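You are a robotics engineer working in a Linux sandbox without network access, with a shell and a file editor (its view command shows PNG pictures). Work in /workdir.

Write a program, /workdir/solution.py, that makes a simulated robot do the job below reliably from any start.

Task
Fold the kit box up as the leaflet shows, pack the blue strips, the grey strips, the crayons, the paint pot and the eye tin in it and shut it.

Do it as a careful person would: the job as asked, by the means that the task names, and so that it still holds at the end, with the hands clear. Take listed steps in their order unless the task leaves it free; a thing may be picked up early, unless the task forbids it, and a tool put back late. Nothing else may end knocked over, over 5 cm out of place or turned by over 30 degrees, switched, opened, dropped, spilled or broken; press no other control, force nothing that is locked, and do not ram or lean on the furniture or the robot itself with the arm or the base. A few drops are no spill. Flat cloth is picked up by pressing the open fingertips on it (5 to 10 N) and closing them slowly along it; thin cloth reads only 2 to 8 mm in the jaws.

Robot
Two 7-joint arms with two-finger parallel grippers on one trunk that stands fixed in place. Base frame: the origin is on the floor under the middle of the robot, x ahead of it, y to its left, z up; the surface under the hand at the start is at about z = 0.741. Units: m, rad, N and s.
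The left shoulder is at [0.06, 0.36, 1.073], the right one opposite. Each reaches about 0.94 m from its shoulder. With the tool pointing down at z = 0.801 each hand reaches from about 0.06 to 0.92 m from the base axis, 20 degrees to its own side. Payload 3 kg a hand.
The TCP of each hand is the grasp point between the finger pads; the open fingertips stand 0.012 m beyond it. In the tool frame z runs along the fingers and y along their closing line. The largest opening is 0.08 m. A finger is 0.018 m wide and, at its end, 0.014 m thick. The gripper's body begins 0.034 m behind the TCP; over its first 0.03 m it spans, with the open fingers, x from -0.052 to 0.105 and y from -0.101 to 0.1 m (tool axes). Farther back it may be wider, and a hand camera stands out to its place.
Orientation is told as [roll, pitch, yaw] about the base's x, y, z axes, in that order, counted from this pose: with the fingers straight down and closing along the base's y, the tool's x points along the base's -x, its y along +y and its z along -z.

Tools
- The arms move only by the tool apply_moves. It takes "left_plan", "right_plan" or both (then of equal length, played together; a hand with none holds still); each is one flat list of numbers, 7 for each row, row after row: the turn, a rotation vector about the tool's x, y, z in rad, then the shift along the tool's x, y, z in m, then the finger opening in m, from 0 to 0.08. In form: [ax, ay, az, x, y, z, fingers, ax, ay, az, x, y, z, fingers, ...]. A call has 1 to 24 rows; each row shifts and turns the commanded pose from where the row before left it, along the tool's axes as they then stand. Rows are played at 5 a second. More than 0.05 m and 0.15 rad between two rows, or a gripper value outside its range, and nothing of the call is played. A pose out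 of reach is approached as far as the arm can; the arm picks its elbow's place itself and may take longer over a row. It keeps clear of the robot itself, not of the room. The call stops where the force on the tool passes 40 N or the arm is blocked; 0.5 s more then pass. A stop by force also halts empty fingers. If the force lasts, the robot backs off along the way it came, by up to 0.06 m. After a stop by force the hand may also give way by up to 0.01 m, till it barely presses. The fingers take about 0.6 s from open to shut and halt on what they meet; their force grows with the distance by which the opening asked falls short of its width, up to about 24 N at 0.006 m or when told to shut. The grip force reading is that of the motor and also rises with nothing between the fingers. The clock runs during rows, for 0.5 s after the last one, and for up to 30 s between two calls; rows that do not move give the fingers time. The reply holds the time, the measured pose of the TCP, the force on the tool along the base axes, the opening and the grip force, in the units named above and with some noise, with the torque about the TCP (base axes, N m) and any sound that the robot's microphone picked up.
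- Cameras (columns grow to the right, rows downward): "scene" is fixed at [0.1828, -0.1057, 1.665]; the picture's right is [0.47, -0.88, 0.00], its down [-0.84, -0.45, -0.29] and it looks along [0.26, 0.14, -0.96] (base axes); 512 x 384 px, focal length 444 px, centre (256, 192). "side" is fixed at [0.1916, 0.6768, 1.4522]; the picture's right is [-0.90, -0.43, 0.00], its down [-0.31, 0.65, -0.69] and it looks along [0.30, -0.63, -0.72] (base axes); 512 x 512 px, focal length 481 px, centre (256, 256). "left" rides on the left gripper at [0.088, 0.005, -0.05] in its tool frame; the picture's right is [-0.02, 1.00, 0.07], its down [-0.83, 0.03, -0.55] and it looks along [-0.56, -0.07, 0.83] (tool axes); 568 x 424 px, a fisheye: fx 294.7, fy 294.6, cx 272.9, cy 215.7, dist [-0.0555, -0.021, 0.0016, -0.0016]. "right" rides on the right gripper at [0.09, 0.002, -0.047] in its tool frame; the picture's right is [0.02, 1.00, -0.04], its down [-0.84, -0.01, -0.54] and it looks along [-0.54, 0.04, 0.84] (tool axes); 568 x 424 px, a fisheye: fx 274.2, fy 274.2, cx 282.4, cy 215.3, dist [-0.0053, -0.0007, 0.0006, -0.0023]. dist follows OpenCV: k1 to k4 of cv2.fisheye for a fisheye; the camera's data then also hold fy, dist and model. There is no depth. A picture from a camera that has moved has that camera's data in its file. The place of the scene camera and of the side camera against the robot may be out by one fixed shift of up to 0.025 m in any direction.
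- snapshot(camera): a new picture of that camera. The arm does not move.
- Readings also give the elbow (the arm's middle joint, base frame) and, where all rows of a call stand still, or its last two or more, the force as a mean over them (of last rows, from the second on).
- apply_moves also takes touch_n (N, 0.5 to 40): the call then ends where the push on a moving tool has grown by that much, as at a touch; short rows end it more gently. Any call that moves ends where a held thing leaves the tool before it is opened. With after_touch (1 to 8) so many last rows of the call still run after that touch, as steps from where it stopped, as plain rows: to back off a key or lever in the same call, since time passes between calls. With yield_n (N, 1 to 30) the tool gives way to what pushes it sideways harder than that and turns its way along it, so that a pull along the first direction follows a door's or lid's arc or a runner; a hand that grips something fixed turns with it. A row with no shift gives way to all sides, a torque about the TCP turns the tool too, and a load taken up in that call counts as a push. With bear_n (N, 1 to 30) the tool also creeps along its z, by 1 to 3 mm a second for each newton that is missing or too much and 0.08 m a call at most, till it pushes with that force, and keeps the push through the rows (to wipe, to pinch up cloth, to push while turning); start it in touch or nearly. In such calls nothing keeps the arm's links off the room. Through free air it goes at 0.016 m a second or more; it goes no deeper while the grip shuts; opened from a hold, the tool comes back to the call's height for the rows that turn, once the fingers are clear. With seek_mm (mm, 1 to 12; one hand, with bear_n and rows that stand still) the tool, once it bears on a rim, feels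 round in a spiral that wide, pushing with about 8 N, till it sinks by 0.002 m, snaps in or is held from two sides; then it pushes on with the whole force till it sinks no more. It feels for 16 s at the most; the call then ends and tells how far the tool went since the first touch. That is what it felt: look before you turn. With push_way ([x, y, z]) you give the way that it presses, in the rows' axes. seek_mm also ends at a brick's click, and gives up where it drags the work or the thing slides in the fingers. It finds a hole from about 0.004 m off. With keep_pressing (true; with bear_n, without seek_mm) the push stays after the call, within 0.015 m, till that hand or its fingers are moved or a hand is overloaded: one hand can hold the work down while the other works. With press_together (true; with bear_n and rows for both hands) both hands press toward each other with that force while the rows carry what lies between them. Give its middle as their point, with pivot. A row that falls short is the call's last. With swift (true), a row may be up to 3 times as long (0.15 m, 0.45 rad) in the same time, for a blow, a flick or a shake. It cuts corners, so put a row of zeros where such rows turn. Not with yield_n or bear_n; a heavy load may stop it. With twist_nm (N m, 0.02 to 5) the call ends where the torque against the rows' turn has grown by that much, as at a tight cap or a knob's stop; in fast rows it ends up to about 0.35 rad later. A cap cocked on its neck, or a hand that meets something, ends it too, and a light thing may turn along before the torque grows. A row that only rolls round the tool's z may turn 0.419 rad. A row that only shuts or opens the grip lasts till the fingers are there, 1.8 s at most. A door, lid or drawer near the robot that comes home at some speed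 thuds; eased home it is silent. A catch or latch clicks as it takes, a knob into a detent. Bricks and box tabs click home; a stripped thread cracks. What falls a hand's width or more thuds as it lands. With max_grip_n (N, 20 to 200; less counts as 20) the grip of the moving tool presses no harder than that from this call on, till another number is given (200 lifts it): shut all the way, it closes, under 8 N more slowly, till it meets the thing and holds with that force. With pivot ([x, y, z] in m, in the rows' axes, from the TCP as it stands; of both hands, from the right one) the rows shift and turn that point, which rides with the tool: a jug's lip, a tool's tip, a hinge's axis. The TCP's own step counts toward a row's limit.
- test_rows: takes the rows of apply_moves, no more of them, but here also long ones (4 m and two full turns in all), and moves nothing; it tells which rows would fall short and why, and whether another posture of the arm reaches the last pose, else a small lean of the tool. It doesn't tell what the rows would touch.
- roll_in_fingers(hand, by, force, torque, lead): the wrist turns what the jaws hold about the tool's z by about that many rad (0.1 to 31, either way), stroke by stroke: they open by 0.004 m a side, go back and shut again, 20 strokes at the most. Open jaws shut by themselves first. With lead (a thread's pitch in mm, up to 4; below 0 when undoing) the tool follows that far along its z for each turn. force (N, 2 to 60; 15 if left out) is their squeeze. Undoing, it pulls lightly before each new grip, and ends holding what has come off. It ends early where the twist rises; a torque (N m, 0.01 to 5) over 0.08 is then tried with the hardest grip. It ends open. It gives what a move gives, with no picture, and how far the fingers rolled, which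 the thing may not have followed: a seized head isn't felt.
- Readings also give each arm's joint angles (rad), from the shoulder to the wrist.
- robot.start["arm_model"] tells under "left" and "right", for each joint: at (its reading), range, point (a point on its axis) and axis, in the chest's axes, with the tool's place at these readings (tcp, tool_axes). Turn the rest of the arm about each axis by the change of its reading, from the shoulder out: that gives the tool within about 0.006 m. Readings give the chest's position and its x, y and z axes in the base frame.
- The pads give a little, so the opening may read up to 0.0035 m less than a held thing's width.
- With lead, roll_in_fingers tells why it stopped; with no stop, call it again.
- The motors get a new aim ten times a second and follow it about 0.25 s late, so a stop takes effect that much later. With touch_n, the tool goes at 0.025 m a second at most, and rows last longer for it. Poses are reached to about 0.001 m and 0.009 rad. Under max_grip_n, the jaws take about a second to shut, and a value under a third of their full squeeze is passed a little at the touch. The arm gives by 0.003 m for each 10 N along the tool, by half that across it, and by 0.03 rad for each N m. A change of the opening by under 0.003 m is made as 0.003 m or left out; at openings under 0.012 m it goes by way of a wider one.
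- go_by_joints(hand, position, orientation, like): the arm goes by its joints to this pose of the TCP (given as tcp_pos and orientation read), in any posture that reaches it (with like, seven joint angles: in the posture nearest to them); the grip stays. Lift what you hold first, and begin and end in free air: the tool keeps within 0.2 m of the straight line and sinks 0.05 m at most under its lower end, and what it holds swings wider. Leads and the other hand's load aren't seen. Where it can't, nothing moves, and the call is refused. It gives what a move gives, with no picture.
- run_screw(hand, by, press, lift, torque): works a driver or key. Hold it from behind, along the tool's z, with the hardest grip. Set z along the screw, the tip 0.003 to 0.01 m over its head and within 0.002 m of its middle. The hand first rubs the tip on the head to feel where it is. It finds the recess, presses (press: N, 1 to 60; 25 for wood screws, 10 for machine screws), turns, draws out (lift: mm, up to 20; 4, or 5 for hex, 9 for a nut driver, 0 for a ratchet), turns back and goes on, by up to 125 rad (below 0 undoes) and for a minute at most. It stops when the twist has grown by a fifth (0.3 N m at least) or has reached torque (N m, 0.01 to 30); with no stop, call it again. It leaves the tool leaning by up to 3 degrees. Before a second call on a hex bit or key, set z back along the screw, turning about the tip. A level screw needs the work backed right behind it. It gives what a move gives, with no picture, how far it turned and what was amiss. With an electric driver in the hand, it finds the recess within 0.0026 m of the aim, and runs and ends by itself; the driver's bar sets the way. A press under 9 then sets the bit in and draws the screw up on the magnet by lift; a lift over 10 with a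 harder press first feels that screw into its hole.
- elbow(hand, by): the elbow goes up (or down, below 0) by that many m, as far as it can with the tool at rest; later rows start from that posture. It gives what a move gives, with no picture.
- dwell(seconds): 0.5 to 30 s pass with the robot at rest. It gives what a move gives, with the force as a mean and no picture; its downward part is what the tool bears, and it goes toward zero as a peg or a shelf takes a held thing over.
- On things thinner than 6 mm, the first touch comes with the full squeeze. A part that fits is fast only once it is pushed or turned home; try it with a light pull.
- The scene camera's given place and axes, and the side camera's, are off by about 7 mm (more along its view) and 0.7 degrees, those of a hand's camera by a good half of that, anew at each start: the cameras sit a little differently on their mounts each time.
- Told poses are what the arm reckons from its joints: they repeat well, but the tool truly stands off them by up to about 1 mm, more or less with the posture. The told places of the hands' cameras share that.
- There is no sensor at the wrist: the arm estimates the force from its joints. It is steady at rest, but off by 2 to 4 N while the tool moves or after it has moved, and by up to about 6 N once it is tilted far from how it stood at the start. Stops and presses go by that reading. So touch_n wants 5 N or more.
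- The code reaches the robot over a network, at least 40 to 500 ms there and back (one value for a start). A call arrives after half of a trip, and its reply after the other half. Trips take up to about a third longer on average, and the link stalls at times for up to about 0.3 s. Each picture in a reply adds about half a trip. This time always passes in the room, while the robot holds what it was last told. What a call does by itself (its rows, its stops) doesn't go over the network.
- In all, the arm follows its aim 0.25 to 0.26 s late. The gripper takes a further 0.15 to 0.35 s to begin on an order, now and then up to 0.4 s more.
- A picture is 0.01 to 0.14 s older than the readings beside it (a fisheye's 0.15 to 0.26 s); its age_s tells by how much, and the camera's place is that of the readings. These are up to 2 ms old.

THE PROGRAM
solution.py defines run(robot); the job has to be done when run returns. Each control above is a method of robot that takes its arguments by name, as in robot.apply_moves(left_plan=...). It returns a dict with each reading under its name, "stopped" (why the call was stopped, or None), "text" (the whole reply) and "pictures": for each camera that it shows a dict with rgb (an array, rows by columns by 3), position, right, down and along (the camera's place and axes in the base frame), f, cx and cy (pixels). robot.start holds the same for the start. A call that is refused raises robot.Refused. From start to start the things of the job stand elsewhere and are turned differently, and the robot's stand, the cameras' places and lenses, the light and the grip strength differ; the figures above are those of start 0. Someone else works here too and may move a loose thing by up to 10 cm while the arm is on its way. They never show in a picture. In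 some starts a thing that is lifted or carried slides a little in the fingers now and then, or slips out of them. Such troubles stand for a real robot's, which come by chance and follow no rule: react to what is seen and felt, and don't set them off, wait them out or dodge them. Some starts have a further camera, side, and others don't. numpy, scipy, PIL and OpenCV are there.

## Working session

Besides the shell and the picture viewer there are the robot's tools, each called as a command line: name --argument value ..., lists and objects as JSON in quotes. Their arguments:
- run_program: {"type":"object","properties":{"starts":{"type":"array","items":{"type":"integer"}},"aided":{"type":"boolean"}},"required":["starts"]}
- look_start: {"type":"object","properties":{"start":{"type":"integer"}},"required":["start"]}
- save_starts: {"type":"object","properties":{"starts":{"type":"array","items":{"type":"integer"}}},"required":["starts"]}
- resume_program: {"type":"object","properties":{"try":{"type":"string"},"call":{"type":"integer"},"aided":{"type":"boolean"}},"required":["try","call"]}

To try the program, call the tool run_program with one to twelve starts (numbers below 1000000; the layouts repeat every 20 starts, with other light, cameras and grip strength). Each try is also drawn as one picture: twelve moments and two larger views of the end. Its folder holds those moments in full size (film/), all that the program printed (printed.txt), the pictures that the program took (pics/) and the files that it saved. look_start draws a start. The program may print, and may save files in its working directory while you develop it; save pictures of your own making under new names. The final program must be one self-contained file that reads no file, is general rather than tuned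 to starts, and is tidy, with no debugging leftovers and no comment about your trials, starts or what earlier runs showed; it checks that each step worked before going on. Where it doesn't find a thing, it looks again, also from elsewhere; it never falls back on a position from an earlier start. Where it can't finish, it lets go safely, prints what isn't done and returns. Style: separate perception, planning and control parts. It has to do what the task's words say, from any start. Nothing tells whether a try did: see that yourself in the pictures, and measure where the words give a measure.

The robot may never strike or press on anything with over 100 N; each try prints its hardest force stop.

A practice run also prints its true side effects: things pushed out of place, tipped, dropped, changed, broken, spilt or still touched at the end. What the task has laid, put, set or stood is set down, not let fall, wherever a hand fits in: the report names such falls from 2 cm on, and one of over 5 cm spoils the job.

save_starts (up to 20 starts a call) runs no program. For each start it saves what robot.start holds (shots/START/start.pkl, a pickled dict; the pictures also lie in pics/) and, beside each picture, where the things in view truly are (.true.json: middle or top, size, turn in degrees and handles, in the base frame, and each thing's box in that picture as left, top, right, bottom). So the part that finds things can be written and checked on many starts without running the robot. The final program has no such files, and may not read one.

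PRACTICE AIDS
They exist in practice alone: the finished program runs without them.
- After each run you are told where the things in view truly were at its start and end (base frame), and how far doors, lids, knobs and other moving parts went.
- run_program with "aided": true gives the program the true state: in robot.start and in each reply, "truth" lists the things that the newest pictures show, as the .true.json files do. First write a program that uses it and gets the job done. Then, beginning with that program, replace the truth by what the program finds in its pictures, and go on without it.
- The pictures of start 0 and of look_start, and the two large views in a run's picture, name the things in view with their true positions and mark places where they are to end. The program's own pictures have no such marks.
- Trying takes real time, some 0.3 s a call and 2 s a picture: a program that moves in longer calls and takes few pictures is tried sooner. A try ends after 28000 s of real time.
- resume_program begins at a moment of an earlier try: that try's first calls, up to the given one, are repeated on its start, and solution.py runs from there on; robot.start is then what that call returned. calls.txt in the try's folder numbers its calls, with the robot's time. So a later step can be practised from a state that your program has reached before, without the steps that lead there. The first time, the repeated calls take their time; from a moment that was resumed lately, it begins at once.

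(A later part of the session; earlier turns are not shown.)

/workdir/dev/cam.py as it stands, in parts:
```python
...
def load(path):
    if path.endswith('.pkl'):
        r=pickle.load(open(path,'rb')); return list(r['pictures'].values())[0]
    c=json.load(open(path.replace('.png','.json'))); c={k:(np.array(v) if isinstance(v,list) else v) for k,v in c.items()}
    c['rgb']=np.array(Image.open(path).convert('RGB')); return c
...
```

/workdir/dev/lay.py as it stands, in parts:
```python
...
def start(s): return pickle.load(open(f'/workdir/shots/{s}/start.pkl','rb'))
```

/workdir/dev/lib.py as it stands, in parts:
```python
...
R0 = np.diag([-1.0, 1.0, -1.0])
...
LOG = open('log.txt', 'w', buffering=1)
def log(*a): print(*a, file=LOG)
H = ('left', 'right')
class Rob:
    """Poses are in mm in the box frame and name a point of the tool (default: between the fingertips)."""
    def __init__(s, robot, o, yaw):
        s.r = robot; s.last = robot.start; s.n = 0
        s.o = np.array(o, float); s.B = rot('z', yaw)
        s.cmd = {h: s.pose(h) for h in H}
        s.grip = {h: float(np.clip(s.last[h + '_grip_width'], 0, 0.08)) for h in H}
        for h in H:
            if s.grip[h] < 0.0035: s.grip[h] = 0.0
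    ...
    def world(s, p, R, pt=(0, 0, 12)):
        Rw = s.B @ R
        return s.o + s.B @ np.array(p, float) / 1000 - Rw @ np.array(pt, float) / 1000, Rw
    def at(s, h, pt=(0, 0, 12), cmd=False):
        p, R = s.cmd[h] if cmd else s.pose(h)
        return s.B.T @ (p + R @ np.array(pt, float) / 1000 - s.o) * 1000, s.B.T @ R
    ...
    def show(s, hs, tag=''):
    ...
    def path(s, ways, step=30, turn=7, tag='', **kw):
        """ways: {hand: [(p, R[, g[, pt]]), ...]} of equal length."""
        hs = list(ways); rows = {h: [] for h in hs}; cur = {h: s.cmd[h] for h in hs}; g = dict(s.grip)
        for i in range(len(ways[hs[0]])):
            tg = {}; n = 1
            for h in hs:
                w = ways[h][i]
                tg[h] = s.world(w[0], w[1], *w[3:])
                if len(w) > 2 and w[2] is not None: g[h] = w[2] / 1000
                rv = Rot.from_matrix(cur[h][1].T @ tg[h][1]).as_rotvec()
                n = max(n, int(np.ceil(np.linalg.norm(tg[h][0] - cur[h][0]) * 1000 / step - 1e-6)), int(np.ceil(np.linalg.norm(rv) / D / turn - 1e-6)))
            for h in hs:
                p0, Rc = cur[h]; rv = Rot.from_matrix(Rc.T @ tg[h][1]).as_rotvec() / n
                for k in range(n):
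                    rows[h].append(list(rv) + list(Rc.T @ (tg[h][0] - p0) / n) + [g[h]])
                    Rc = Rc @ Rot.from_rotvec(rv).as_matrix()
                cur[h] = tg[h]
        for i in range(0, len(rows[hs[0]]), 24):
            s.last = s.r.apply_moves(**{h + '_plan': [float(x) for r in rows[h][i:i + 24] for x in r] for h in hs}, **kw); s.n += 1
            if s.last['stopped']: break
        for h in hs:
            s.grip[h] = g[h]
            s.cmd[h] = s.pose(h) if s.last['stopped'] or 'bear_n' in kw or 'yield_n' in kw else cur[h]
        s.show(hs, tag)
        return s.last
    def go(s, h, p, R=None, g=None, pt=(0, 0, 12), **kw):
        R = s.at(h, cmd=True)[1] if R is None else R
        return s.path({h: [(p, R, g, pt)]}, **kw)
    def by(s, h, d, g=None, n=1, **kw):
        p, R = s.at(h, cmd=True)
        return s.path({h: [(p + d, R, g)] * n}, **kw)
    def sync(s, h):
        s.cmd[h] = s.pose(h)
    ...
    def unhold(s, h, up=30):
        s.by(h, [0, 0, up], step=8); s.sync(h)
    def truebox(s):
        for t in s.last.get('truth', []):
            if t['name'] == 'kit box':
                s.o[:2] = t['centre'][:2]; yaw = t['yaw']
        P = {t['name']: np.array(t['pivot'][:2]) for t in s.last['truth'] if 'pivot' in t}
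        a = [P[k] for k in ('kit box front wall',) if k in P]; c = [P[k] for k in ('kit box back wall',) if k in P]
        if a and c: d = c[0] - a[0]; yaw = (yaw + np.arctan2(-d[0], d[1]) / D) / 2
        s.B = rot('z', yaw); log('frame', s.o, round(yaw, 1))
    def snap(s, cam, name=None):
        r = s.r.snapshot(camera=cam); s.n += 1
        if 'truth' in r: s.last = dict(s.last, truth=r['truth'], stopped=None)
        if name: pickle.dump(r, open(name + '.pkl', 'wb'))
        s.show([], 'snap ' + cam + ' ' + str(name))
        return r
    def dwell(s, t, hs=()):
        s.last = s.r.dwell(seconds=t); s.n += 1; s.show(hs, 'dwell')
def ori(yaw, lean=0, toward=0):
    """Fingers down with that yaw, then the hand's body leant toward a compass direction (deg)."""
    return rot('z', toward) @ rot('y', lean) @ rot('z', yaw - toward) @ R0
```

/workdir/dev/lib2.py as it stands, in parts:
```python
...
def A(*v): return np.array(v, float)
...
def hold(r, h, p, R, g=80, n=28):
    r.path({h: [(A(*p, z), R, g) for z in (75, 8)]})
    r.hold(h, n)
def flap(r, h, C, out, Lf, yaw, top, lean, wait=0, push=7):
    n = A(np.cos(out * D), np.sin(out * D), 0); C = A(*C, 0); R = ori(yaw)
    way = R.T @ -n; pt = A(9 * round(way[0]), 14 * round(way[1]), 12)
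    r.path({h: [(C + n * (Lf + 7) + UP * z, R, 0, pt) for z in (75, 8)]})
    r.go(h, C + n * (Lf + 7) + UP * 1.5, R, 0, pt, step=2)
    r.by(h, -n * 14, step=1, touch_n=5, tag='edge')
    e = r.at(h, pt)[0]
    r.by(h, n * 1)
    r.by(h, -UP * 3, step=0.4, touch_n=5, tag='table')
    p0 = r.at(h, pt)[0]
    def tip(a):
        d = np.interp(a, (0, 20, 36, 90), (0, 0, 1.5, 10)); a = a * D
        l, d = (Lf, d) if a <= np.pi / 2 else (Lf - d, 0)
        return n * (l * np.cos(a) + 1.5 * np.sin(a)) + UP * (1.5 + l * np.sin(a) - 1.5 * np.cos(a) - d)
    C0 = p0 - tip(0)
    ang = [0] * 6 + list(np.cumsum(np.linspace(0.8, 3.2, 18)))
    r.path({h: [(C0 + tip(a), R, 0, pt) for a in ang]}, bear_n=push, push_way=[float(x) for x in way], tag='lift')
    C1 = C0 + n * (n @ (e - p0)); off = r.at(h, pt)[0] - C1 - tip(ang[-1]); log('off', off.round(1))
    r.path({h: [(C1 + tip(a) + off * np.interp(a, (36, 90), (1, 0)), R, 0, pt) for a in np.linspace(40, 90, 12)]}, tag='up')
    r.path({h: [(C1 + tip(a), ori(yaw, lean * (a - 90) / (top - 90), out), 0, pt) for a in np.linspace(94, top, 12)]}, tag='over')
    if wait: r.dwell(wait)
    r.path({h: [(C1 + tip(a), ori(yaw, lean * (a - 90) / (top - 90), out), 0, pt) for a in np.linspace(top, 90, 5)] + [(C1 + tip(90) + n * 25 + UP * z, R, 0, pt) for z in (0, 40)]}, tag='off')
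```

```bash
cd /workdir && ./lastlog
```

```text
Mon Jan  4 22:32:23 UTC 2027
/workdir/runs/023_start0
#1  | r [ 60.6 -20.6   7.6] F[-0.9 -0.9  2. ] g80.0 ERR[ 0.6  1.4 -0.4] 0.2 |  | box[0. 0. 1.] y0 t0
#2  | r [ 60.9 -20.8   3.3] F[-1.3 -0.7  1.1] g80.0 |  | box[0. 1. 1.] y0 t0 | STOP stopped in row 10 (right hand): touch
#3  | r [ 61.6 -20.1   3.3] F[-8.7 -7.9 28.6] g80.0 |  | box[1. 1. 1.] y0 t0
#4  | l [-97.4 117.8  77.2] F[1.1 1.9 0.1] g0.0 |  | box[2. 1. 1.] y0 t0 | STOP stopped in row 10 (right hand): the arm was blocked (hand on something outside); the commanded pose is now the measured one
#5  | l [-97.4 117.7  77.1] F[-0.1 -0.3 -0.9] g0.0 |  | STOP stopped in row 2 (left hand): the arm was blocked (arm near the other arm); the commanded pose is now the measured one
#6 edge | l [-88.8 117.9  77.5] F[ 0.6  0.4 -1.6] g0.0 |  | STOP stopped in row 11 (left hand): the arm was blocked (arm near the other arm); the commanded pose is now the measured one
#7  | l [-89.7 117.1  77.5] F[ 0.1 -0.1 -1. ] g0.0 | 
#8 table | l [-89.3 117.   74.5] F[-0.1  0.2 -0.6] g0.0 | 
#10 lift | l [-25.8 127.3 100.6] F[ 1.7  0.6 -0.2] g0.0 |  | box[3. 2. 1.] y0 t0
off [57.   2.9 -0.4]
#11 up | l [-45.5 124.4 113.5] F[1.1 0.3 0.2] g0.0 | 
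#12 over | l [-18.  124.8  98.7] F[ 1.9 -0.4 -1.3] g0.0 |  | box[4. 2. 1.] y0 t0
#13 dwell | 
#14 off | l [-71.  124.8 153.1] F[0.4 1.7 0. ] g0.0 |  | box[4. 3. 1.] y0 t0
#15 snap side None | 
#16  | l [-59.6 220.   99.9] F[0.4 0.1 1.4] g0.0 | 
#17  | r [ 61.1 -19.   33.2] F[-0.8  0.   1.8] g80.0 | 
#18  | r [-44.6 -22.    8.5] F[-1.2  0.   2.7] g80.0 | 
#19  | r [-43.9 -22.1   3.4] F[-2.1 -1.3  2.6] g80.0 |  | STOP stopped in row 9 (right hand): touch
#20  | r [-43.3 -21.4   3. ] F[-6.8 -9.7 28.5] g80.0 |  | box[5. 4. 1.] y0 t0
#21  | l [140.2 179.1 101.6] F[ 1.2  0.1 -0.7] g0.0 ERR[ 0.2 -0.9  1.6] 0.4 | 
#22  | l [144.8  61.5  10.2] F[ 0.4  0.  -2. ] g0.0 ERR[ 0.3 -0.5  2.2] 0.5 | 
#23  | l [144.7  61.    4.2] F[ 0.7 -0.3  0. ] g0.0 ERR[ 0.2 -1.   2.7] 0.5 | 
#24 edge | l [130.9  61.6   3.9] F[ 1.7  0.  -0.4] g0.0 ERR[ 0.4 -0.4  2.4] 0.5 | 
#25  | l [131.8  61.1   3.8] F[ 0.9  1.  -0.7] g0.0 ERR[ 0.3 -0.9  2.3] 0.5 | 
#26 table | l [131.4  60.6   3.2] F[ 2.6  0.7 -1.3] g0.0 |  | STOP stopped in row 8 (left hand): touch
#27 lift | l [117.4  61.4  14.6] F[ 1.9 -0.8 -1.4] g0.0 | 
off [ -5.4   0.8 -14.9]
#28 up | l [116.   60.8  17.2] F[ 1.6  0.2 -0.2] g0.0 ERR[ 30.6   0.2 -24.4] 0.1 | 
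#29 over | l [91.5 61.1  6.7] F[3.3 0.7 8.4] g0.0 ERR[ 33.5   0.4 -21.3] 0.3 | 
#30 dwell | 
#31 off | l [141.1  61.2  56.4] F[0.2 1.7 1.3] g0.0 ERR[ 30.7   0.6 -25.2] 0.3 | 
#32 snap side None | 
```

```bash
cd /workdir && python3 - <<'E'
s=open('dev/lib.py').read()
s=s.replace("""            if s.last['stopped']: break
""","""            JL.write(repr([tag, s.last['left_joint angles'], s.last['right_joint angles'], s.last['stopped']]) + '\\n')
            if s.last['stopped']: break
""").replace("def log(*a)","JL = open('joints.txt', 'w', buffering=1)\ndef log(*a)")
open('dev/lib.py','w').write(s)
E
cat > dev/e5.py <<'E'
def run(robot):
    r = Rob(robot, (0.46, 0.205, 0.7413), 0)
    L, Rr = H
    c = A(-20, -40, 90)
    r.path({Rr: [(c, ori(90), 0)], L: [(c + (0, 290, 0), ori(-90), 0)]})
    for dz in (0, 60, -60):
        for X in (-200, -140, -80, -20, 40, 100, 150):
            r.go(L, c + (X, 270, dz), ori(-90), tag='far')
            r.go(L, c + (X, 70, dz), ori(-90), step=8.4, tag='near')
            r.sync(L)
            r.by(L, A(0, 100, 0), tag='back'); r.sync(L); r.sync(Rr)
    r.snap('side')
E
cat dev/lib.py dev/lib2.py dev/e5.py > solution.py
```

```text
(no output)
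```

resume_program --try "021_start0" --call 6

```text
start 0: the program ran to its end; ended at 198 s after 65 calls; force stops 0; side effects: none; picture: runs/024_start0/film.png
truly, at the start (base frame, m): kit box middle [0.48, 0.16, 0.742], turned 0.0 degrees; blue strips middle [0.534, -0.163, 0.757], turned 83.0 degrees; kit box inside top [0.48, 0.162, 0.744], turned 0.0 degrees; grey strips middle [0.601, -0.14, 0.757], turned 68.0 degrees; crayons middle [0.418, -0.084, 0.757], turned 76.0 degrees; paint pot middle [0.501, -0.069, 0.766], turned 143.0 degrees; eye tin middle [0.451, -0.168, 0.759], turned 137.0 degrees; packing board middle [0.502, -0.129, 0.745], turned -106.0 degrees; kit box front wall middle [0.48, 0.06, 0.742], turned to -0.0 degrees (shut 90.0, open 0.0); kit box wall top middle [0.479, 0.033, 0.742], turned to -0.0 degrees (shut 90.0, open 0.0); kit box right side middle [0.585, 0.16, 0.742], turned to 0.0 degrees (shut 90.0, open 0.0); kit box right front ear middle [0.585, 0.057, 0.742], turned to -0.0 degrees (shut 90.0, open 0.0); kit box inner wall middle [0.479, 0.007, 0.742], turned to 0.0 degrees (shut 90.0, open 0.0); kit box left side middle [0.375, 0.161, 0.742], turned to 0.0 degrees (shut 90.0, open 0.0); kit box back wall middle [0.481, 0.261, 0.742], turned to -0.0 degrees (shut 90.0, open 0.0); kit box left front ear middle [0.375, 0.058, 0.742], turned to -0.0 degrees (shut 90.0, open 0.0)
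truly, at the end (base frame, m): kit box middle [0.46, 0.205, 0.742], turned 0.0 degrees; blue strips middle [0.534, -0.163, 0.757], turned 83.0 degrees; kit box inside top [0.46, 0.207, 0.744], turned 0.0 degrees; grey strips middle [0.601, -0.14, 0.757], turned 68.0 degrees; crayons middle [0.418, -0.084, 0.757], turned 76.0 degrees; paint pot middle [0.501, -0.069, 0.766], turned 143.0 degrees; eye tin middle [0.451, -0.168, 0.759], turned 137.0 degrees; kit box right back ear middle [0.565, 0.305, 0.742], turned to 0.0 degrees (shut 90.0, open 0.0); kit box right lid wing middle [0.555, 0.404, 0.742], turned to 0.0 degrees (shut 90.0, open 0.0); kit box front wall middle [0.46, 0.105, 0.742], turned to 0.0 degrees (shut 90.0, open 0.0); kit box wall top middle [0.46, 0.078, 0.742], turned to 0.0 degrees (shut 90.0, open 0.0); kit box left side middle [0.355, 0.205, 0.742], turned to 0.0 degrees (shut 90.0, open 0.0); kit box right side middle [0.565, 0.205, 0.742], turned to 0.0 degrees (shut 90.0, open 0.0); kit box back wall middle [0.46, 0.305, 0.742], turned to -0.0 degrees (shut 90.0, open 0.0); kit box left front ear middle [0.355, 0.103, 0.742], turned to 0.0 degrees (shut 90.0, open 0.0); kit box lid middle [0.46, 0.4, 0.742], turned to 0.0 degrees (shut 90.0, open 0.0)
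truly, parts that move: kit box front wall turns from 90 (shut) to 0 (open) degrees: -0 at the start, -0 to -0 on the way, 0 at the end; kit box wall top turns from 90 (shut) to 0 (open) degrees: -0 at the start, -0 to -0 on the way, 0 at the end; kit box right side turns from 90 (shut) to 0 (open) degrees: 0 at the start, 0 to 0 on the way, 0 at the end; kit box right front ear turns from 90 (shut) to 0 (open) degrees: -0 at the start, -0 to -0 on the way, 0 at the end; kit box inner wall turns from 90 (shut) to 0 (open) degrees: 0 at the start, 0 to 0 on the way, 0 at the end; kit box left side turns from 90 (shut) to 0 (open) degrees: 0 at the start, 0 to 0 on the way, 0 at the end; kit box back wall turns from 90 (shut) to 0 (open) degrees: -0 at the start, -0 to -0 on the way, -0 at the end; kit box left front ear turns from 90 (shut) to 0 (open) degrees: -0 at the start, -0 to -0 on the way, 0 at the end
```

```bash
cd /workdir && ./lastlog | grep -E "UTC|near" | cut -c1-150; grep near runs/024*/joints.txt | cut -c1-150 | head -8; python3 -c "
import pickle;print(pickle.load(open('shots/0/start.pkl','rb'))['arm_model'])"
```

```text
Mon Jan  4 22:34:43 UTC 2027
#3 near | l [-153.   227.9   90. ] F[0.8 0.2 0.3] g0.0 ERR[ 67.  197.9   0. ] 0.4 | 
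#6 near | l [-155.1  229.1   89.2] F[ 1.4  1.7 -1. ] g0.0 ERR[  4.9 199.1  -0.8] 0.4 | 
#9 near | l [-99.9  45.2  89.8] F[ 0.7  0.6 -1. ] g0.0 ERR[ 0.1 15.2 -0.2] 0.2 | 
#12 near | l [-40.4  62.4  90.2] F[ 0.6  1.7 -0.7] g0.0 |  | STOP stopped in row 22 (left hand): the arm was blocked (hand on the other arm); the comm
#15 near | l [20.1 43.2 90. ] F[-0.2  1.8  0.2] g0.0 ERR[ 0.1 13.2  0. ] 0.2 | 
#18 near | l [79.7 31.9 90.3] F[ 1.3  2.  -1.4] g0.0 ERR[-0.3  1.9  0.3] 0.3 | 
#21 near | l [130.3  30.6  90.1] F[0.9 0.6 0.5] g0.0 | 
#24 near | l [-144.7  107.6  137.7] F[-0.1 -0.5 -0.4] g0.0 ERR[ 75.3  77.6 -12.3] 0.2 | 
#27 near | l [-151.6  206.   146.1] F[ 1.9  0.8 -0.9] g0.0 ERR[  8.4 176.   -3.9] 0.8 | 
#30 near | l [-100.5   39.7  148.4] F[0.7 0.7 1.4] g0.0 ERR[-0.5  9.7 -1.6] 0.2 | 
#33 near | l [-40.1  54.8 150.1] F[ 0.4  1.6 -0.7] g0.0 ERR[-0.1 24.8  0.1] 0.4 | 
#36 near | l [ 20.1  47.9 150.4] F[2.7 4.7 0.2] g0.0 ERR[ 0.1 17.9  0.4] 0.3 | 
#39 near | l [ 81.6  34.  150.2] F[ 2.7  9.6 -1.9] g0.0 ERR[1.6 4.  0.2] 0.5 | 
#42 near | l [130.   30.2 149.4] F[1.4 0.7 0.2] g0.0 | 
#45 near | l [-163.4  199.2   48.2] F[-0.1  0.6  0.1] g0.0 ERR[ 56.6 169.2  18.2] 0.1 | 
#48 near | l [-160.2   29.8   29.4] F[ 1.5 -0.1 -0.6] g0.0 | 
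#51 near | l [-99.4  33.8  29. ] F[ 0.5 12.1 -1.8] g0.0 ERR[ 0.6  3.8 -1. ] 2.3 | 
#54 near | l [-38.2  48.2  29.8] F[-0.2  8.9 -1.5] g0.0 ERR[ 1.8 18.2 -0.2] 1.5 | 
#57 near | l [20.5 46.  29.3] F[ 0.2  4.2 -1. ] g0.0 ERR[ 0.5 16.  -0.7] 0.2 | 
#60 near | l [79.1 42.8 30.4] F[ 0.9  1.8 -1.7] g0.0 ERR[-0.9 12.8  0.4] 0.2 | 
#63 near | l [130.5  31.2  30.1] F[ 2.3 -0.9  1.2] g0.0 | 
['near', [-1.285, -1.288, 1.606, 3.03, 1.567, 1.286, -2.733], [0.447, 0.693, 0.545, 1.806, -0.487, 0.778, -0.33], None]
['near', [-1.285, -1.346, 1.623, 3.033, 1.593, 1.344, -2.74], [0.447, 0.693, 0.545, 1.805, -0.487, 0.78, -0.33], None]
['near', [-0.222, -0.136, 0.66, 2.971, 0.291, 0.286, -1.415], [0.447, 0.693, 0.545, 1.806, -0.487, 0.778, -0.33], None]
['near', [-0.935, 0.005, 1.183, 2.819, -0.01, 0.319, -1.307], [0.443, 0.689, 0.545, 1.813, -0.487, 0.773, -0.332], 'stopped in row 22 (left hand): the
['near', [-0.689, 0.23, 0.874, 2.601, -0.44, 0.426, -0.991], [0.445, 0.691, 0.543, 1.81, -0.487, 0.777, -0.33], None]
['near', [-1.051, 0.846, 1.251, 2.321, -1.14, 0.894, -0.576], [0.442, 0.686, 0.543, 1.819, -0.487, 0.766, -0.325], None]
['near', [-0.941, 0.909, 1.196, 2.152, -1.122, 0.953, -0.635], [0.445, 0.691, 0.543, 1.81, -0.487, 0.777, -0.33], None]
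['near', [-0.813, -1.66, 1.475, 3.023, 1.482, 1.67, -2.267], [0.447, 0.691, 0.543, 1.81, -0.487, 0.777, -0.33], None]
{'left': {'at': [0.40143, -0.10402, 0.09128, 2.26701, 0.01117, 0.97773, 0.48625], 'range': [[-2.86234, 2.86234], [-1.72788, 1.72788], [-2.86234, 2.86234], [0.10472, 3.03687], [-2.86234, 2.86234], [-0.57596, 3.12414], [-3.64774, 2.07694]], 'point': [[0.06, 0.36, 0.0], [0.06, 0.36, 0.0], [0.0298, 0.3728, 0.3143], [0.1021, 0.334, 0.3228], [0.424, 0.1629, 0.1768], [0.424, 0.1629, 0.1768], [0.5019, 0.1217, 0.0699]], 'axis': [[0.0, 0.0, -1.0], [0.3908, 0.9205, 0.0], [0.0956, -0.0406, -0.9946], [0.4726, 0.8812, 0.0095], [-0.7335, 0.3874, 0.5584], [0.4672, 0.8842, 0.0003], [-0.0006, 0.0, 1.0]], 'slides': [False, False, False, False, False, False, False], 'tcp': [0.502, 0.1217, -0.0301], 'tool_axes': [[-1.0, -0.0001, -0.0006], [-0.0001, 1.0, 0.0], [0.0006, 0.0, -1.0]]}, 'right': {'at': [0.12409, -0.196, 0.12968, 2.48971, 0.03351, 0.84579, 0.22794], 'range': [[-2.86234, 2.86234], [-1.72788, 1.72788], [-2.86234, 2.86234], [0.10472, 3.03687], [-2.86234, 2.86234], [-0.57596, 3.12414], [-3.64774, 2.07694]], 'point': [[0.06, -0.36, 0.0], [0.06, -0.36, 0.0], [-0.001, -0.3676, 0.31], [0.0773, -0.3471, 0.3259], [0.4099, -0.2667, 0.1332], [0.4099, -0.2667, 0.1332], [0.4957, -0.2467, 0.0262]], 'axis': [[0.0, 0.0, 1.0], [-0.1238, 0.9923, 0.0], [-0.1932, -0.0241, 0.9809], [-0.2486, 0.9683, -0.0252], [0.7294, 0.1701, -0.6626], [-0.2272, 0.9739, -0.0001], [0.0006, 0.0, -1.0]], 'slides': [False, False, False, False, False, False, False], 'tcp': [0.4958, -0.2467, -0.0738], 'tool_axes': [[-1.0, -0.0011, -0.0006], [-0.0011, 1.0, 0.0], [0.0006, 0.0, -1.0]]}}
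```

```bash
cd /workdir
cat > dev/arm.py <<'E'
import numpy as np, pickle
from scipy.spatial.transform import Rotation as Rot
M=pickle.load(open('/workdir/shots/0/start.pkl','rb'))['arm_model']; CH=np.array([0,0,1.0731])
D=np.pi/180; R0=np.diag([-1.,1,-1])
def rot(ax,d): return Rot.from_euler(ax,d,degrees=True).as_matrix()
def ori(yaw,lean=0,toward=0): return rot('z',toward)@rot('y',lean)@rot('z',yaw-toward)@R0
def rod(a,t):
    K=np.array([[0,-a[2],a[1]],[a[2],0,-a[0]],[-a[1],a[0],0]]); return np.eye(3)+np.sin(t)*K+(1-np.cos(t))*K@K
def fk(h,q):
    m=M[h]; R=np.eye(3); t=np.zeros(3); P=[];X=[]
    for i in range(7):
        p=np.array(m['point'][i]); a=np.array(m['axis'][i]); a=a/np.linalg.norm(a)
        P.append(R@p+t+CH); X.append(R@a); Q=rod(a,q[i]-m['at'][i]); t=t+R@(p-Q@p); R=R@Q
    return np.array(P),np.array(X),R@np.array(m['tcp'])+t+CH,R@np.array(m['tool_axes']).T
def swivel(h,q):
    P=fk(h,q)[0]; w=P[4]-P[0]; w/=np.linalg.norm(w); u=np.array([0,0,1.])-w*w[2]; u/=np.linalg.norm(u); e=P[3]-P[0]
    return np.arctan2(e@np.cross(u,w)*(1 if h=='left' else -1),e@u)/D
def ik(h,p,R,q,sw=None):
    q=np.array(q,float)
    for _ in range(200):
        P,X,t,Q=fk(h,q); e=np.r_[p-t,Rot.from_matrix(R@Q.T).as_rotvec()*.3]; J=np.c_[np.cross(X,t-P),X*.3].T
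        if sw is not None:
            s=swivel(h,q); J=np.r_[J,[[(swivel(h,q+np.eye(7)[i]*1e-4)-s)*D*1e4*.1 if i<4 else 0 for i in range(7)]]]; e=np.r_[e,(sw-s)*D*.1]
        if np.linalg.norm(e)<1e-4: return q
        d=J.T@np.linalg.solve(J@J.T+1e-5*np.eye(len(e)),e); q+=d*min(1,.25/np.abs(d).max())
    return q*np.nan
def limit(h,q):
    r=np.array(M[h]['range']); m=np.minimum(q-r[:,0],r[:,1]-q); return m.min(),int(m.argmin())+1
def spheres(h,q):
    P,X,t,R=fk(h,q); s=X[5]*(-1 if h=='left' else 1); d=X[4]*(-1 if h=='left' else 1); z=R[:,2]; W=P[4]
    caps=[(P[0],P[2],.06),(P[3]-.06*X[3],P[3]+.06*X[3],.06),(W-.33*d,W-.21*d,.058),(W-.2*d+.06*s,W+.085*s,.035),(W,W+.075*s,.052),(W,t-.207*z,.05),(t-.135*z,t-.25*z,.047)]
    return np.array([[*(a+(b-a)*k),r,i] for i,(a,b,r) in enumerate(caps) for k in np.linspace(0,1,8)])
def gap(ql,qr):
    a,b=spheres('left',ql),spheres('right',qr); d=np.linalg.norm(a[:,None,:3]-b[None,:,:3],axis=2)-a[:,None,3]-b[None,:,3]
    i,j=np.unravel_index(d.argmin(),d.shape); return d.min()*1000,int(a[i,4]),int(b[j,4])
def boxes(g):
    B=[(-21,21,-101,101,-55,-34),(-31,31,-101,101,-100,-55),(-52,-30,-15,15,-85,-45),(80,112,-16,18,-85,-49),(30,85,-5,7,-100,-65),(-44,44,-44,44,-150,-100)]
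    for s in (1,-1):
        for w,z0,z1 in ((14,-6,12),(20,-15,-6),(26,-34,-15)): B.append((-9.5,9.5,*sorted((s*g/2,s*(g/2+w))),z0,z1))
    return np.array(B,float).reshape(-1,3,2)
def hand_sdf(P,p,R,g):
    L=(P-p)@R*1000; B=boxes(g); q=np.abs(L[:,None]-B.mean(2))-(B[:,:,1]-B[:,:,0])/2
    return np.linalg.norm(np.maximum(q,0),axis=2)+np.minimum(q.max(2),0)
def hand_pts(p,R,g):
    o=[]
    for b in boxes(g):
        G=np.stack(np.meshgrid(*[np.linspace(lo,hi,int((hi-lo)/8)+2) for lo,hi in b]),-1).reshape(-1,3)
        o.append(G[((G==b[:,0])|(G==b[:,1])).sum(1)>=2])
    return p+np.concatenate(o)@R.T/1000
def hands(a,b): return min(hand_sdf(hand_pts(*a),*b).min(),hand_sdf(hand_pts(*b),*a).min())
Q0={'left':[-.3,.5,.9,2.3,-.6,.8,0],'right':[.2,.8,.9,1.9,-.7,.9,0]}
def check(tag,l,r,o=(0.48,0.2,0.7413),yaw=0,sws=((0,0),(25,25),(45,45),(60,60))):
    B=rot('z',yaw); W={}
    for h,(p,R,g) in (('left',l),('right',r)): W[h]=(np.array(o)+B@np.array(p)/1000-B@R[:,2]*.012,B@R,g)
    out=[f'{tag}: hands {hands(W["left"],W["right"]):.0f}']
    for sw in sws:
        q={h:ik(h,*W[h][:2],Q0[h],s) for h,s in zip(W,sw)}
        if np.isnan(q['left']).any() or np.isnan(q['right']).any(): out.append(f'{sw} unreach'); continue
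        out.append(f"{sw} gap %.0f(%d%d)"%gap(q['left'],q['right'])+''.join(' %s%.2f@%d'%(h[0],*limit(h,q[h])) for h in q if limit(h,q[h])[0]<.25))
    print(' | '.join(out))
E
cd dev; python3 - <<'E'
from arm import *
for l in open('../runs/024_start0/joints.txt'):
    t,a,b,s=eval(l)
    if t=='near': print('%.0f(%d%d)'%gap(a,b),'sw %.0f %.0f'%(swivel('left',a),swivel('right',b)),'lim %.2f'%limit('left',np.array(a))[0],'hands %.0f'%hands((*fk('left',a)[2:],0),(*fk('right',b)[2:],0)))
E
```

```text
25(34) sw -75 19 lim 0.01 hands 185
21(34) sw -78 19 lim 0.00 hands 186
12(44) sw -5 19 lim 0.07 hands -3
7(55) sw 0 19 lim 0.22 hands 0
-8(55) sw 10 19 lim 0.44 hands -4
9(45) sw 45 19 lim 0.72 hands -7
3(45) sw 47 19 lim 0.82 hands 4
10(44) sw -94 19 lim 0.01 hands 65
23(34) sw -96 19 lim 0.00 hands 165
11(44) sw -15 19 lim 0.09 hands 4
1(65) sw -4 19 lim 0.23 hands -1
2(46) sw 10 19 lim 0.43 hands -4
12(46) sw 44 19 lim 0.71 hands 5
2(46) sw 48 19 lim 0.76 hands 5
55(34) sw -39 19 lim 0.01 hands 159
30(44) sw -1 19 lim 0.04 hands -5
22(56) sw 14 19 lim 0.22 hands 5
3(56) sw 17 19 lim 0.36 hands -2
1(56) sw 21 19 lim 0.53 hands -8
5(46) sw 25 19 lim 0.71 hands 4
7(46) sw 41 19 lim 0.84 hands 4
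```

```bash
cd /workdir/dev; cat > t1.py <<'E'
from arm import *
S=((0,0),(20,20),(45,20),(45,45),(65,45))
for o in ((0.48,0.2,0.7413),(0.47,0.27,0.7413)):
    print(o)
    c=lambda *a:check(*a,o=o,sws=S)
    c('nearL 0',((-142,60,0),ori(-90),0),((60,-22,3),ori(0),80))
    c('nearL 90',((-97,60,38),ori(-90),0),((60,-22,3),ori(0),80))
    c('nearL 0 h0',((-142,60,0),ori(-90),0),((0,-80,3),ori(0),80))
    c('nearL 90 h0',((-97,60,38),ori(-90),0),((0,-80,3),ori(0),80))
    c('nearR 0',((50,22,3),ori(0),80),((-142,-62,0),ori(0),0))
    c('nearR 90',((50,22,3),ori(0),80),((-92,-62,38),ori(0),0))
    c('nearR 135',((50,22,3),ori(0),80),((-64,-62,26),ori(0,25,180),0))
    c('farL 0',((140,62,0),ori(0),0),((-45,-22,3),ori(0),80))
    c('farL 90',((92,62,38),ori(0),0),((-45,-22,3),ori(0),80))
    c('farL 135',((64,62,26),ori(0,25,0),0),((-45,-22,3),ori(0),80))
    c('farL 90 h',((92,62,38),ori(0),0),((-45,-70,3),ori(0),80))
E
python3 t1.py
```

```text
(0.48, 0.2, 0.7413)
nearL 0: hands 33 | (0, 0) gap 29(54) l0.23@4 | (20, 20) gap 55(54) | (45, 20) gap 55(54) l0.24@4 | (45, 45) gap 77(54) l0.24@4 | (65, 45) gap 77(54) l0.22@4
nearL 90: hands 14 | (0, 0) gap 8(64) l0.15@4 | (20, 20) gap 35(64) | (45, 20) gap 35(64) | (45, 45) gap 58(64) | (65, 45) gap 58(64)
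nearL 0 h0: hands 13 | (0, 0) gap 57(54) l0.23@4 | (20, 20) gap 99(54) | (45, 20) gap 99(54) l0.24@4 | (45, 45) gap 99(55) l0.24@4 | (65, 45) gap 99(55) l0.22@4
nearL 90 h0: hands 8 | (0, 0) gap 43(44) l0.15@4 | (20, 20) gap 73(65) | (45, 20) gap 73(65) | (45, 45) gap 73(65) | (65, 45) gap 73(65)
nearR 0: hands 45 | (0, 0) gap -8(45) | (20, 20) gap 32(45) | (45, 20) gap 56(45) | (45, 45) gap 56(45) | (65, 45) gap 60(45)
nearR 90: hands 5 | (0, 0) gap -47(46) | (20, 20) gap 13(46) | (45, 20) gap 38(46) | (45, 45) gap 38(46) | (65, 45) gap 42(46)
nearR 135: hands 2 | (0, 0) gap -1(46) r0.18@7 | (20, 20) gap 38(46) r0.04@7 | (45, 20) gap 61(46) r0.04@7 | (45, 45) gap 61(46) r0.02@7 | (65, 45) gap 66(46) r0.02@7
farL 0: hands 42 | (0, 0) gap -14(36) | (20, 20) gap 3(45) | (45, 20) gap 26(45) | (45, 45) gap 26(45) | (65, 45) gap 33(45)
farL 90: hands -6 | (0, 0) gap -53(46) | (20, 20) gap -12(46) | (45, 20) gap 17(46) | (45, 45) gap 17(46) | (65, 45) gap 24(46)
farL 135: hands 13 | (0, 0) gap 17(46) | (20, 20) gap 14(46) | (45, 20) gap 28(46) | (45, 45) gap 28(46) | (65, 45) gap 40(46)
farL 90 h: hands 15 | (0, 0) gap -15(46) | (20, 20) gap 35(46) | (45, 20) gap 64(46) | (45, 45) gap 64(46) | (65, 45) gap 71(46)
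(0.47, 0.27, 0.7413)
nearL 0: hands 33 | (0, 0) gap 36(54) l0.23@4 | (20, 20) gap 54(54) l0.20@4 | (45, 20) gap 54(54) l0.18@4 | (45, 45) gap 71(54) l0.18@4 | (65, 45) gap 71(54) l0.16@4
nearL 90: hands 14 | (0, 0) gap 16(64) l0.08@4 | (20, 20) gap 35(64) l0.20@4 | (45, 20) gap 35(64) l0.23@4 | (45, 45) gap 52(64) l0.23@4 | (65, 45) gap 52(64) l0.22@4
nearL 0 h0: hands 13 | (0, 0) gap 66(54) l0.23@4 | (20, 20) gap 99(55) l0.20@4 | (45, 20) gap 99(55) l0.18@4 | (45, 45) gap 99(55) l0.18@4 | (65, 45) gap 99(55) l0.16@4
nearL 90 h0: hands 8 | (0, 0) gap 29(44) l0.08@4 | (20, 20) gap 73(65) l0.20@4 | (45, 20) gap 73(65) l0.23@4 | (45, 45) gap 73(65) l0.23@4 | (65, 45) gap 73(65) l0.22@4
nearR 0: hands 45 | (0, 0) gap -5(45) | (20, 20) gap 23(45) | (45, 20) gap 44(45) | (45, 45) gap 44(45) | (65, 45) gap 48(45)
nearR 90: hands 5 | (0, 0) gap -49(46) | (20, 20) gap 3(46) | (45, 20) gap 26(46) | (45, 45) gap 26(46) | (65, 45) gap 30(46)
nearR 135: hands 2 | (0, 0) gap 1(46) | (20, 20) gap 29(46) r0.12@7 | (45, 20) gap 50(46) r0.12@7 | (45, 45) gap 50(46) r0.07@7 | (65, 45) gap 53(46) r0.07@7
farL 0: hands 42 | (0, 0) gap -10(36) | (20, 20) gap -4(45) | (45, 20) gap 16(45) | (45, 45) gap 16(45) | (65, 45) gap 22(45)
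farL 90: hands -6 | (0, 0) gap -51(46) | (20, 20) gap -24(46) | (45, 20) gap 4(46) | (45, 45) gap 4(46) | (65, 45) gap 11(46)
farL 135: hands 13 | (0, 0) gap 21(46) | (20, 20) gap 13(46) | (45, 20) gap 23(46) | (45, 45) gap 23(46) | (65, 45) gap 32(46)
farL 90 h: hands 15 | (0, 0) gap -22(46) | (20, 20) gap 23(46) | (45, 20) gap 51(46) | (45, 45) gap 51(46) | (65, 45) gap 58(46)
```

```bash
cd /workdir/dev; cat > t1.py <<'E'
from arm import *
S=((30,20),(45,30),(60,40))
UP=np.array([0,0,1.])
def pose(C,out,Lf,yaw,a,lean):
    n=np.array([np.cos(out*D),np.sin(out*D),0]); way=ori(yaw).T@-n; pt=np.array([9*round(way[0]),14*round(way[1]),0])
    lam=np.interp(a,(36,75),(0,lean)); d=np.interp(a,(20,36,75),(0,1.5,10)); b=max(a,90-lam)*D; a*=D
    R=ori(yaw,lam,out); p=np.array([*C,0])+n*(Lf*np.cos(a)+1.5*np.sin(a)-d*np.cos(b))+UP*(1.5+Lf*np.sin(a)-1.5*np.cos(a)-d*np.sin(b))
    return p-R@pt,R,0
for o,y in (((0.43,0.29,0.7413),0),((0.50,0.2,0.7413),0),((0.45,0.18,0.7413),-10),((0.45,0.24,0.7413),12)):
    print(o,y)
    c=lambda *a:check(*a,o=o,sws=S,yaw=y)
    for a in (0,45,135): c(f'nearR {a}',((60,40,3),ori(0),80),pose((-81.5,-62),180,47,90,a,22))
    for a in (0,45,135): c(f'farL {a}',pose((81.5,62),0,47,-90,a,22),((-56,-40,3),ori(180),80))
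for h,p,R,s in (('left',(.46,.34,.88),ori(-45),50),('right',(.44,.08,.88),ori(90),35)): print(h,ik(h,np.array(p),R,Q0[h],s).round(2))
E
python3 t1.py
```

```text
(0.43, 0.29, 0.7413) 0
nearR 0: hands 55 | (30, 20) gap 55(45) | (45, 30) gap 62(45) | (60, 40) gap 64(45)
nearR 45: hands 55 | (30, 20) gap 60(46) | (45, 30) gap 67(46) | (60, 40) gap 69(46)
nearR 135: hands 22 | (30, 20) gap 58(46) | (45, 30) gap 65(46) | (60, 40) gap 67(46)
farL 0: hands 55 | (30, 20) gap 32(45) | (45, 30) gap 42(45) | (60, 40) gap 46(45)
farL 45: hands 55 | (30, 20) gap 30(46) | (45, 30) gap 41(46) | (60, 40) gap 47(46)
farL 135: hands 18 | (30, 20) gap 30(46) | (45, 30) gap 39(46) | (60, 40) gap 47(46)
(0.5, 0.2, 0.7413) 0
nearR 0: hands 55 | (30, 20) gap 56(45) | (45, 30) gap 67(45) | (60, 40) gap 72(45)
nearR 45: hands 55 | (30, 20) gap 61(46) | (45, 30) gap 72(46) | (60, 40) gap 77(46)
nearR 135: hands 22 | (30, 20) gap 59(46) | (45, 30) gap 70(46) | (60, 40) gap 74(46)
farL 0: hands 55 | (30, 20) gap 33(45) | (45, 30) gap 44(45) | (60, 40) gap 50(45)
farL 45: hands 55 | (30, 20) gap 33(46) | (45, 30) gap 44(46) | (60, 40) gap 52(46)
farL 135: hands 18 | (30, 20) gap 32(46) | (45, 30) gap 42(46) | (60, 40) gap 51(46)
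(0.45, 0.18, 0.7413) -10
nearR 0: hands 55 | (30, 20) gap 53(45) | (45, 30) gap 62(45) | (60, 40) gap 66(45)
nearR 45: hands 55 | (30, 20) gap 58(46) | (45, 30) gap 68(46) | (60, 40) gap 71(46)
nearR 135: hands 22 | (30, 20) gap 56(46) | (45, 30) gap 65(46) | (60, 40) gap 69(46)
farL 0: hands 55 | (30, 20) gap 30(45) | (45, 30) gap 41(45) | (60, 40) gap 46(45)
farL 45: hands 55 | (30, 20) gap 30(46) | (45, 30) gap 41(46) | (60, 40) gap 48(46)
farL 135: hands 18 | (30, 20) gap 30(46) | (45, 30) gap 40(46) | (60, 40) gap 48(46)
(0.45, 0.24, 0.7413) 12
nearR 0: hands 55 | (30, 20) gap 85(45) | (45, 30) gap 93(45) | (60, 40) gap 96(45)
nearR 45: hands 55 | (30, 20) gap 90(46) | (45, 30) gap 98(46) | (60, 40) gap 101(46)
nearR 135: hands 22 | (30, 20) gap 87(46) | (45, 30) gap 96(46) | (60, 40) gap 98(46)
farL 0: hands 55 | (30, 20) gap 57(45) | (45, 30) gap 68(45) | (60, 40) gap 73(45)
farL 45: hands 55 | (30, 20) gap 50(46) | (45, 30) gap 64(46) | (60, 40) gap 72(46)
farL 135: hands 18 | (30, 20) gap 41(46) | (45, 30) gap 56(46) | (60, 40) gap 68(46)
left [-1.65  0.87  1.57  2.62 -1.18  0.98  0.06]
right [-0.15  0.71  1.07  2.05 -0.83  0.89 -0.18]
```

```bash
cd /workdir
python3 - <<'E'
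s=open('dev/lib.py').read()
s=s.replace("""        s.show(hs, tag)
        return s.last
    def go(""","""        s.show(hs, tag)
        for h in hs:
            if np.linalg.norm(s.pose(h)[0] - s.cmd[h][0]) > 0.0012 and np.linalg.norm(s.last[h + '_force']) < 4.5: s.sync(h)
        return s.last
    def joints(s, h, p, R, like):
        P, Q = s.world(p, R)
        s.last = s.r.go_by_joints(hand=h, position=P.tolist(), orientation=Rot.from_matrix(Q @ R0).as_euler('xyz').tolist(), like=like); s.n += 1
        s.cmd[h] = P, Q; s.show([h], 'joints')
    def go(""")
s=s.replace("s.last = robot.start; s.n = 0","s.last = robot.start; s.n = n").replace("def __init__(s, robot, o, yaw):","def __init__(s, robot, o, yaw, n=0):")
open('dev/lib.py','w').write(s)
s=open('dev/lib2.py').read()
s=s[:s.index('def flap')]+'''def flap(r, h, C, out, Lf, yaw, top, lean, wait=0, push=7):
    n = A(np.cos(out * D), np.sin(out * D), 0); C = A(*C, 0); R = ori(yaw)
    way = R.T @ -n; pt = A(9 * round(way[0]), 14 * round(way[1]), 12)
    r.path({h: [(C + n * (Lf + 7) + UP * z, R, 0, pt) for z in (75, 8)]})
    r.go(h, C + n * (Lf + 7) + UP * 1.5, R, 0, pt, step=2)
    r.by(h, -n * 14, step=1, touch_n=5, tag='edge')
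    e = r.at(h, pt)[0]
    r.by(h, n * 1)
    r.by(h, -UP * 3, step=0.4, touch_n=5, tag='table')
    p0 = r.at(h, pt)[0]
    def tip(a):
        lam = np.interp(a, (36, 75, 135, 170), (0, lean, lean, 0)); d = np.interp(a, (20, 36, 75), (0, 1.5, 10)); b = max(a, 90 - lam) * D; a = a * D
        return n * (Lf * np.cos(a) + 1.5 * np.sin(a) - d * np.cos(b)) + UP * (1.5 + Lf * np.sin(a) - 1.5 * np.cos(a) - d * np.sin(b)), ori(yaw, lam, out)
    def way_(C, a): return C + tip(a)[0], tip(a)[1], 0, pt
    C0 = p0 - tip(0)[0]
    ang = [0] * 6 + list(np.cumsum(np.linspace(0.8, 3.2, 18)))
    r.path({h: [way_(C0, a) for a in ang]}, bear_n=push, push_way=[float(x) for x in way], tag='lift')
    C1 = C0 + n * (n @ (e - p0)); off = r.at(h, pt)[0] - C1 - tip(ang[-1])[0]; log('off', off.round(1))
    r.path({h: [way_(C1 + off * np.interp(a, (36, 90), (1, 0)), a) for a in np.linspace(40, 90, 12)]}, tag='up')
    r.path({h: [way_(C1, a) for a in np.linspace(94, top, 12)]}, tag='over')
    if wait: r.dwell(wait)
    r.path({h: [way_(C1, a) for a in np.linspace(top, 70, 8)] + [(C1 + tip(70)[0] + n * 12 + UP * 45, R, 0, pt)]}, tag='off')
LIKE = {'left': [-1.65, 0.87, 1.57, 2.62, -1.18, 0.98, 0.06], 'right': [-0.15, 0.71, 1.07, 2.05, -0.83, 0.89, -0.18]}
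'''
open('dev/lib2.py','w').write(s)
E
cat > dev/e5.py <<'E'
def run(robot):
    r = Rob(robot, (0.46, 0.205, 0.7413), 0, 6)
    L, Rr = H
    r.joints(L, (30, 200, 120), ori(0), LIKE[L])
    r.joints(Rr, (-140, -100, 120), ori(90), LIKE[Rr])
    r.snap('side')
    hold(r, L, (60, 40), ori(0))
    flap(r, Rr, (-81.5, -62), 180, 47, 90, 135, 22, 20)
    r.snap('side')
    r.unhold(L)
    r.path({L: [((150, 110, 90), ori(-90), 0)], Rr: [((-100, -70, 90), ori(180), 80)]})
    r.snap('side'); r.truebox()
    hold(r, Rr, (-56, -40), ori(180))
    flap(r, L, (81.5, 62), 0, 47, -90, 135, 22, 20)
    r.snap('side')
E
cat > mk <<'E'
#!/bin/bash
cd /workdir; cat dev/lib.py dev/lib2.py dev/${1:-e5}.py > solution.py
E
chmod +x mk; ./mk
```

```text
(no output)
```

resume_program --try "021_start0" --call 6 --aided true

```text
start 0: the program ran to its end; ended at 130 s after 34 calls; force stops 0; side effects: kit box is still touched; kit box front is still touched; picture: runs/025_start0/film.png
truly, at the start (base frame, m): kit box middle [0.48, 0.16, 0.742], turned 0.0 degrees; blue strips middle [0.534, -0.163, 0.757], turned 83.0 degrees; kit box inside top [0.48, 0.162, 0.744], turned 0.0 degrees; grey strips middle [0.601, -0.14, 0.757], turned 68.0 degrees; crayons middle [0.418, -0.084, 0.757], turned 76.0 degrees; paint pot middle [0.501, -0.069, 0.766], turned 143.0 degrees; eye tin middle [0.451, -0.168, 0.759], turned 137.0 degrees; packing board middle [0.502, -0.129, 0.745], turned -106.0 degrees; kit box front wall middle [0.48, 0.06, 0.742], turned to -0.0 degrees (shut 90.0, open 0.0); kit box wall top middle [0.479, 0.033, 0.742], turned to -0.0 degrees (shut 90.0, open 0.0); kit box right side middle [0.585, 0.16, 0.742], turned to 0.0 degrees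 (shut 90.0, open 0.0); kit box right front ear middle [0.585, 0.057, 0.742], turned to -0.0 degrees (shut 90.0, open 0.0); kit box inner wall middle [0.479, 0.007, 0.742], turned to 0.0 degrees (shut 90.0, open 0.0); kit box left side middle [0.375, 0.161, 0.742], turned to 0.0 degrees (shut 90.0, open 0.0); kit box back wall middle [0.481, 0.261, 0.742], turned to -0.0 degrees (shut 90.0, open 0.0); kit box left front ear middle [0.375, 0.058, 0.742], turned to -0.0 degrees (shut 90.0, open 0.0)
truly, at the end (base frame, m): kit box middle [0.462, 0.206, 0.742], turned 0.0 degrees; blue strips middle [0.534, -0.163, 0.757], turned 83.0 degrees; kit box inside top [0.462, 0.207, 0.744], turned 0.0 degrees; grey strips middle [0.601, -0.14, 0.757], turned 68.0 degrees; crayons middle [0.418, -0.084, 0.757], turned 76.0 degrees; paint pot middle [0.501, -0.069, 0.766], turned 143.0 degrees; eye tin middle [0.451, -0.168, 0.759], turned 137.0 degrees; kit box left side middle [0.357, 0.205, 0.748], turned to 14.0 degrees (shut 90.0, open 0.0); kit box left front ear middle [0.358, 0.102, 0.748], turned to 0.0 degrees (shut 90.0, open 0.0); kit box front wall middle [0.463, 0.105, 0.742], turned to -0.0 degrees (shut 90.0, open 0.0); kit box right back ear middle [0.547, 0.306, 0.765], turned to -0.3 degrees (shut 90.0, open 0.0); kit box right side middle [0.548, 0.206, 0.766], turned to 79.3 degrees (shut 90.0, open 0.0); kit box wall top middle [0.463, 0.078, 0.742], turned to 0.0 degrees (shut 90.0, open 0.0); kit box inner wall middle [0.463, 0.052, 0.742], turned to -0.0 degrees (shut 90.0, open 0.0); kit box left back ear middle [0.357, 0.304, 0.748], turned to 0.0 degrees (shut 90.0, open 0.0); kit box back wall middle [0.461, 0.306, 0.742], turned to 0.0 degrees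 (shut 90.0, open 0.0)
truly, parts that move: kit box front wall turns from 90 (shut) to 0 (open) degrees: -0 at the start, -0 to -0 on the way, -0 at the end; kit box wall top turns from 90 (shut) to 0 (open) degrees: -0 at the start, -0 to -0 on the way, 0 at the end; kit box right side turns from 90 (shut) to 0 (open) degrees: 0 at the start, 0 to 133.4 on the way, 79.3 at the end; kit box right front ear turns from 90 (shut) to 0 (open) degrees: -0 at the start, -0 to -0 on the way, 0 at the end; kit box inner wall turns from 90 (shut) to 0 (open) degrees: 0 at the start, 0 to 0 on the way, -0 at the end; kit box left side turns from 90 (shut) to 0 (open) degrees: 0 at the start, 0 to 29.9 on the way, 14 at the end; kit box back wall turns from 90 (shut) to 0 (open) degrees: -0 at the start, -0 to -0 on the way, 0 at the end; kit box left front ear turns from 90 (shut) to 0 (open) degrees: -0 at the start, -0 to -0 on the way, 0 at the end
```

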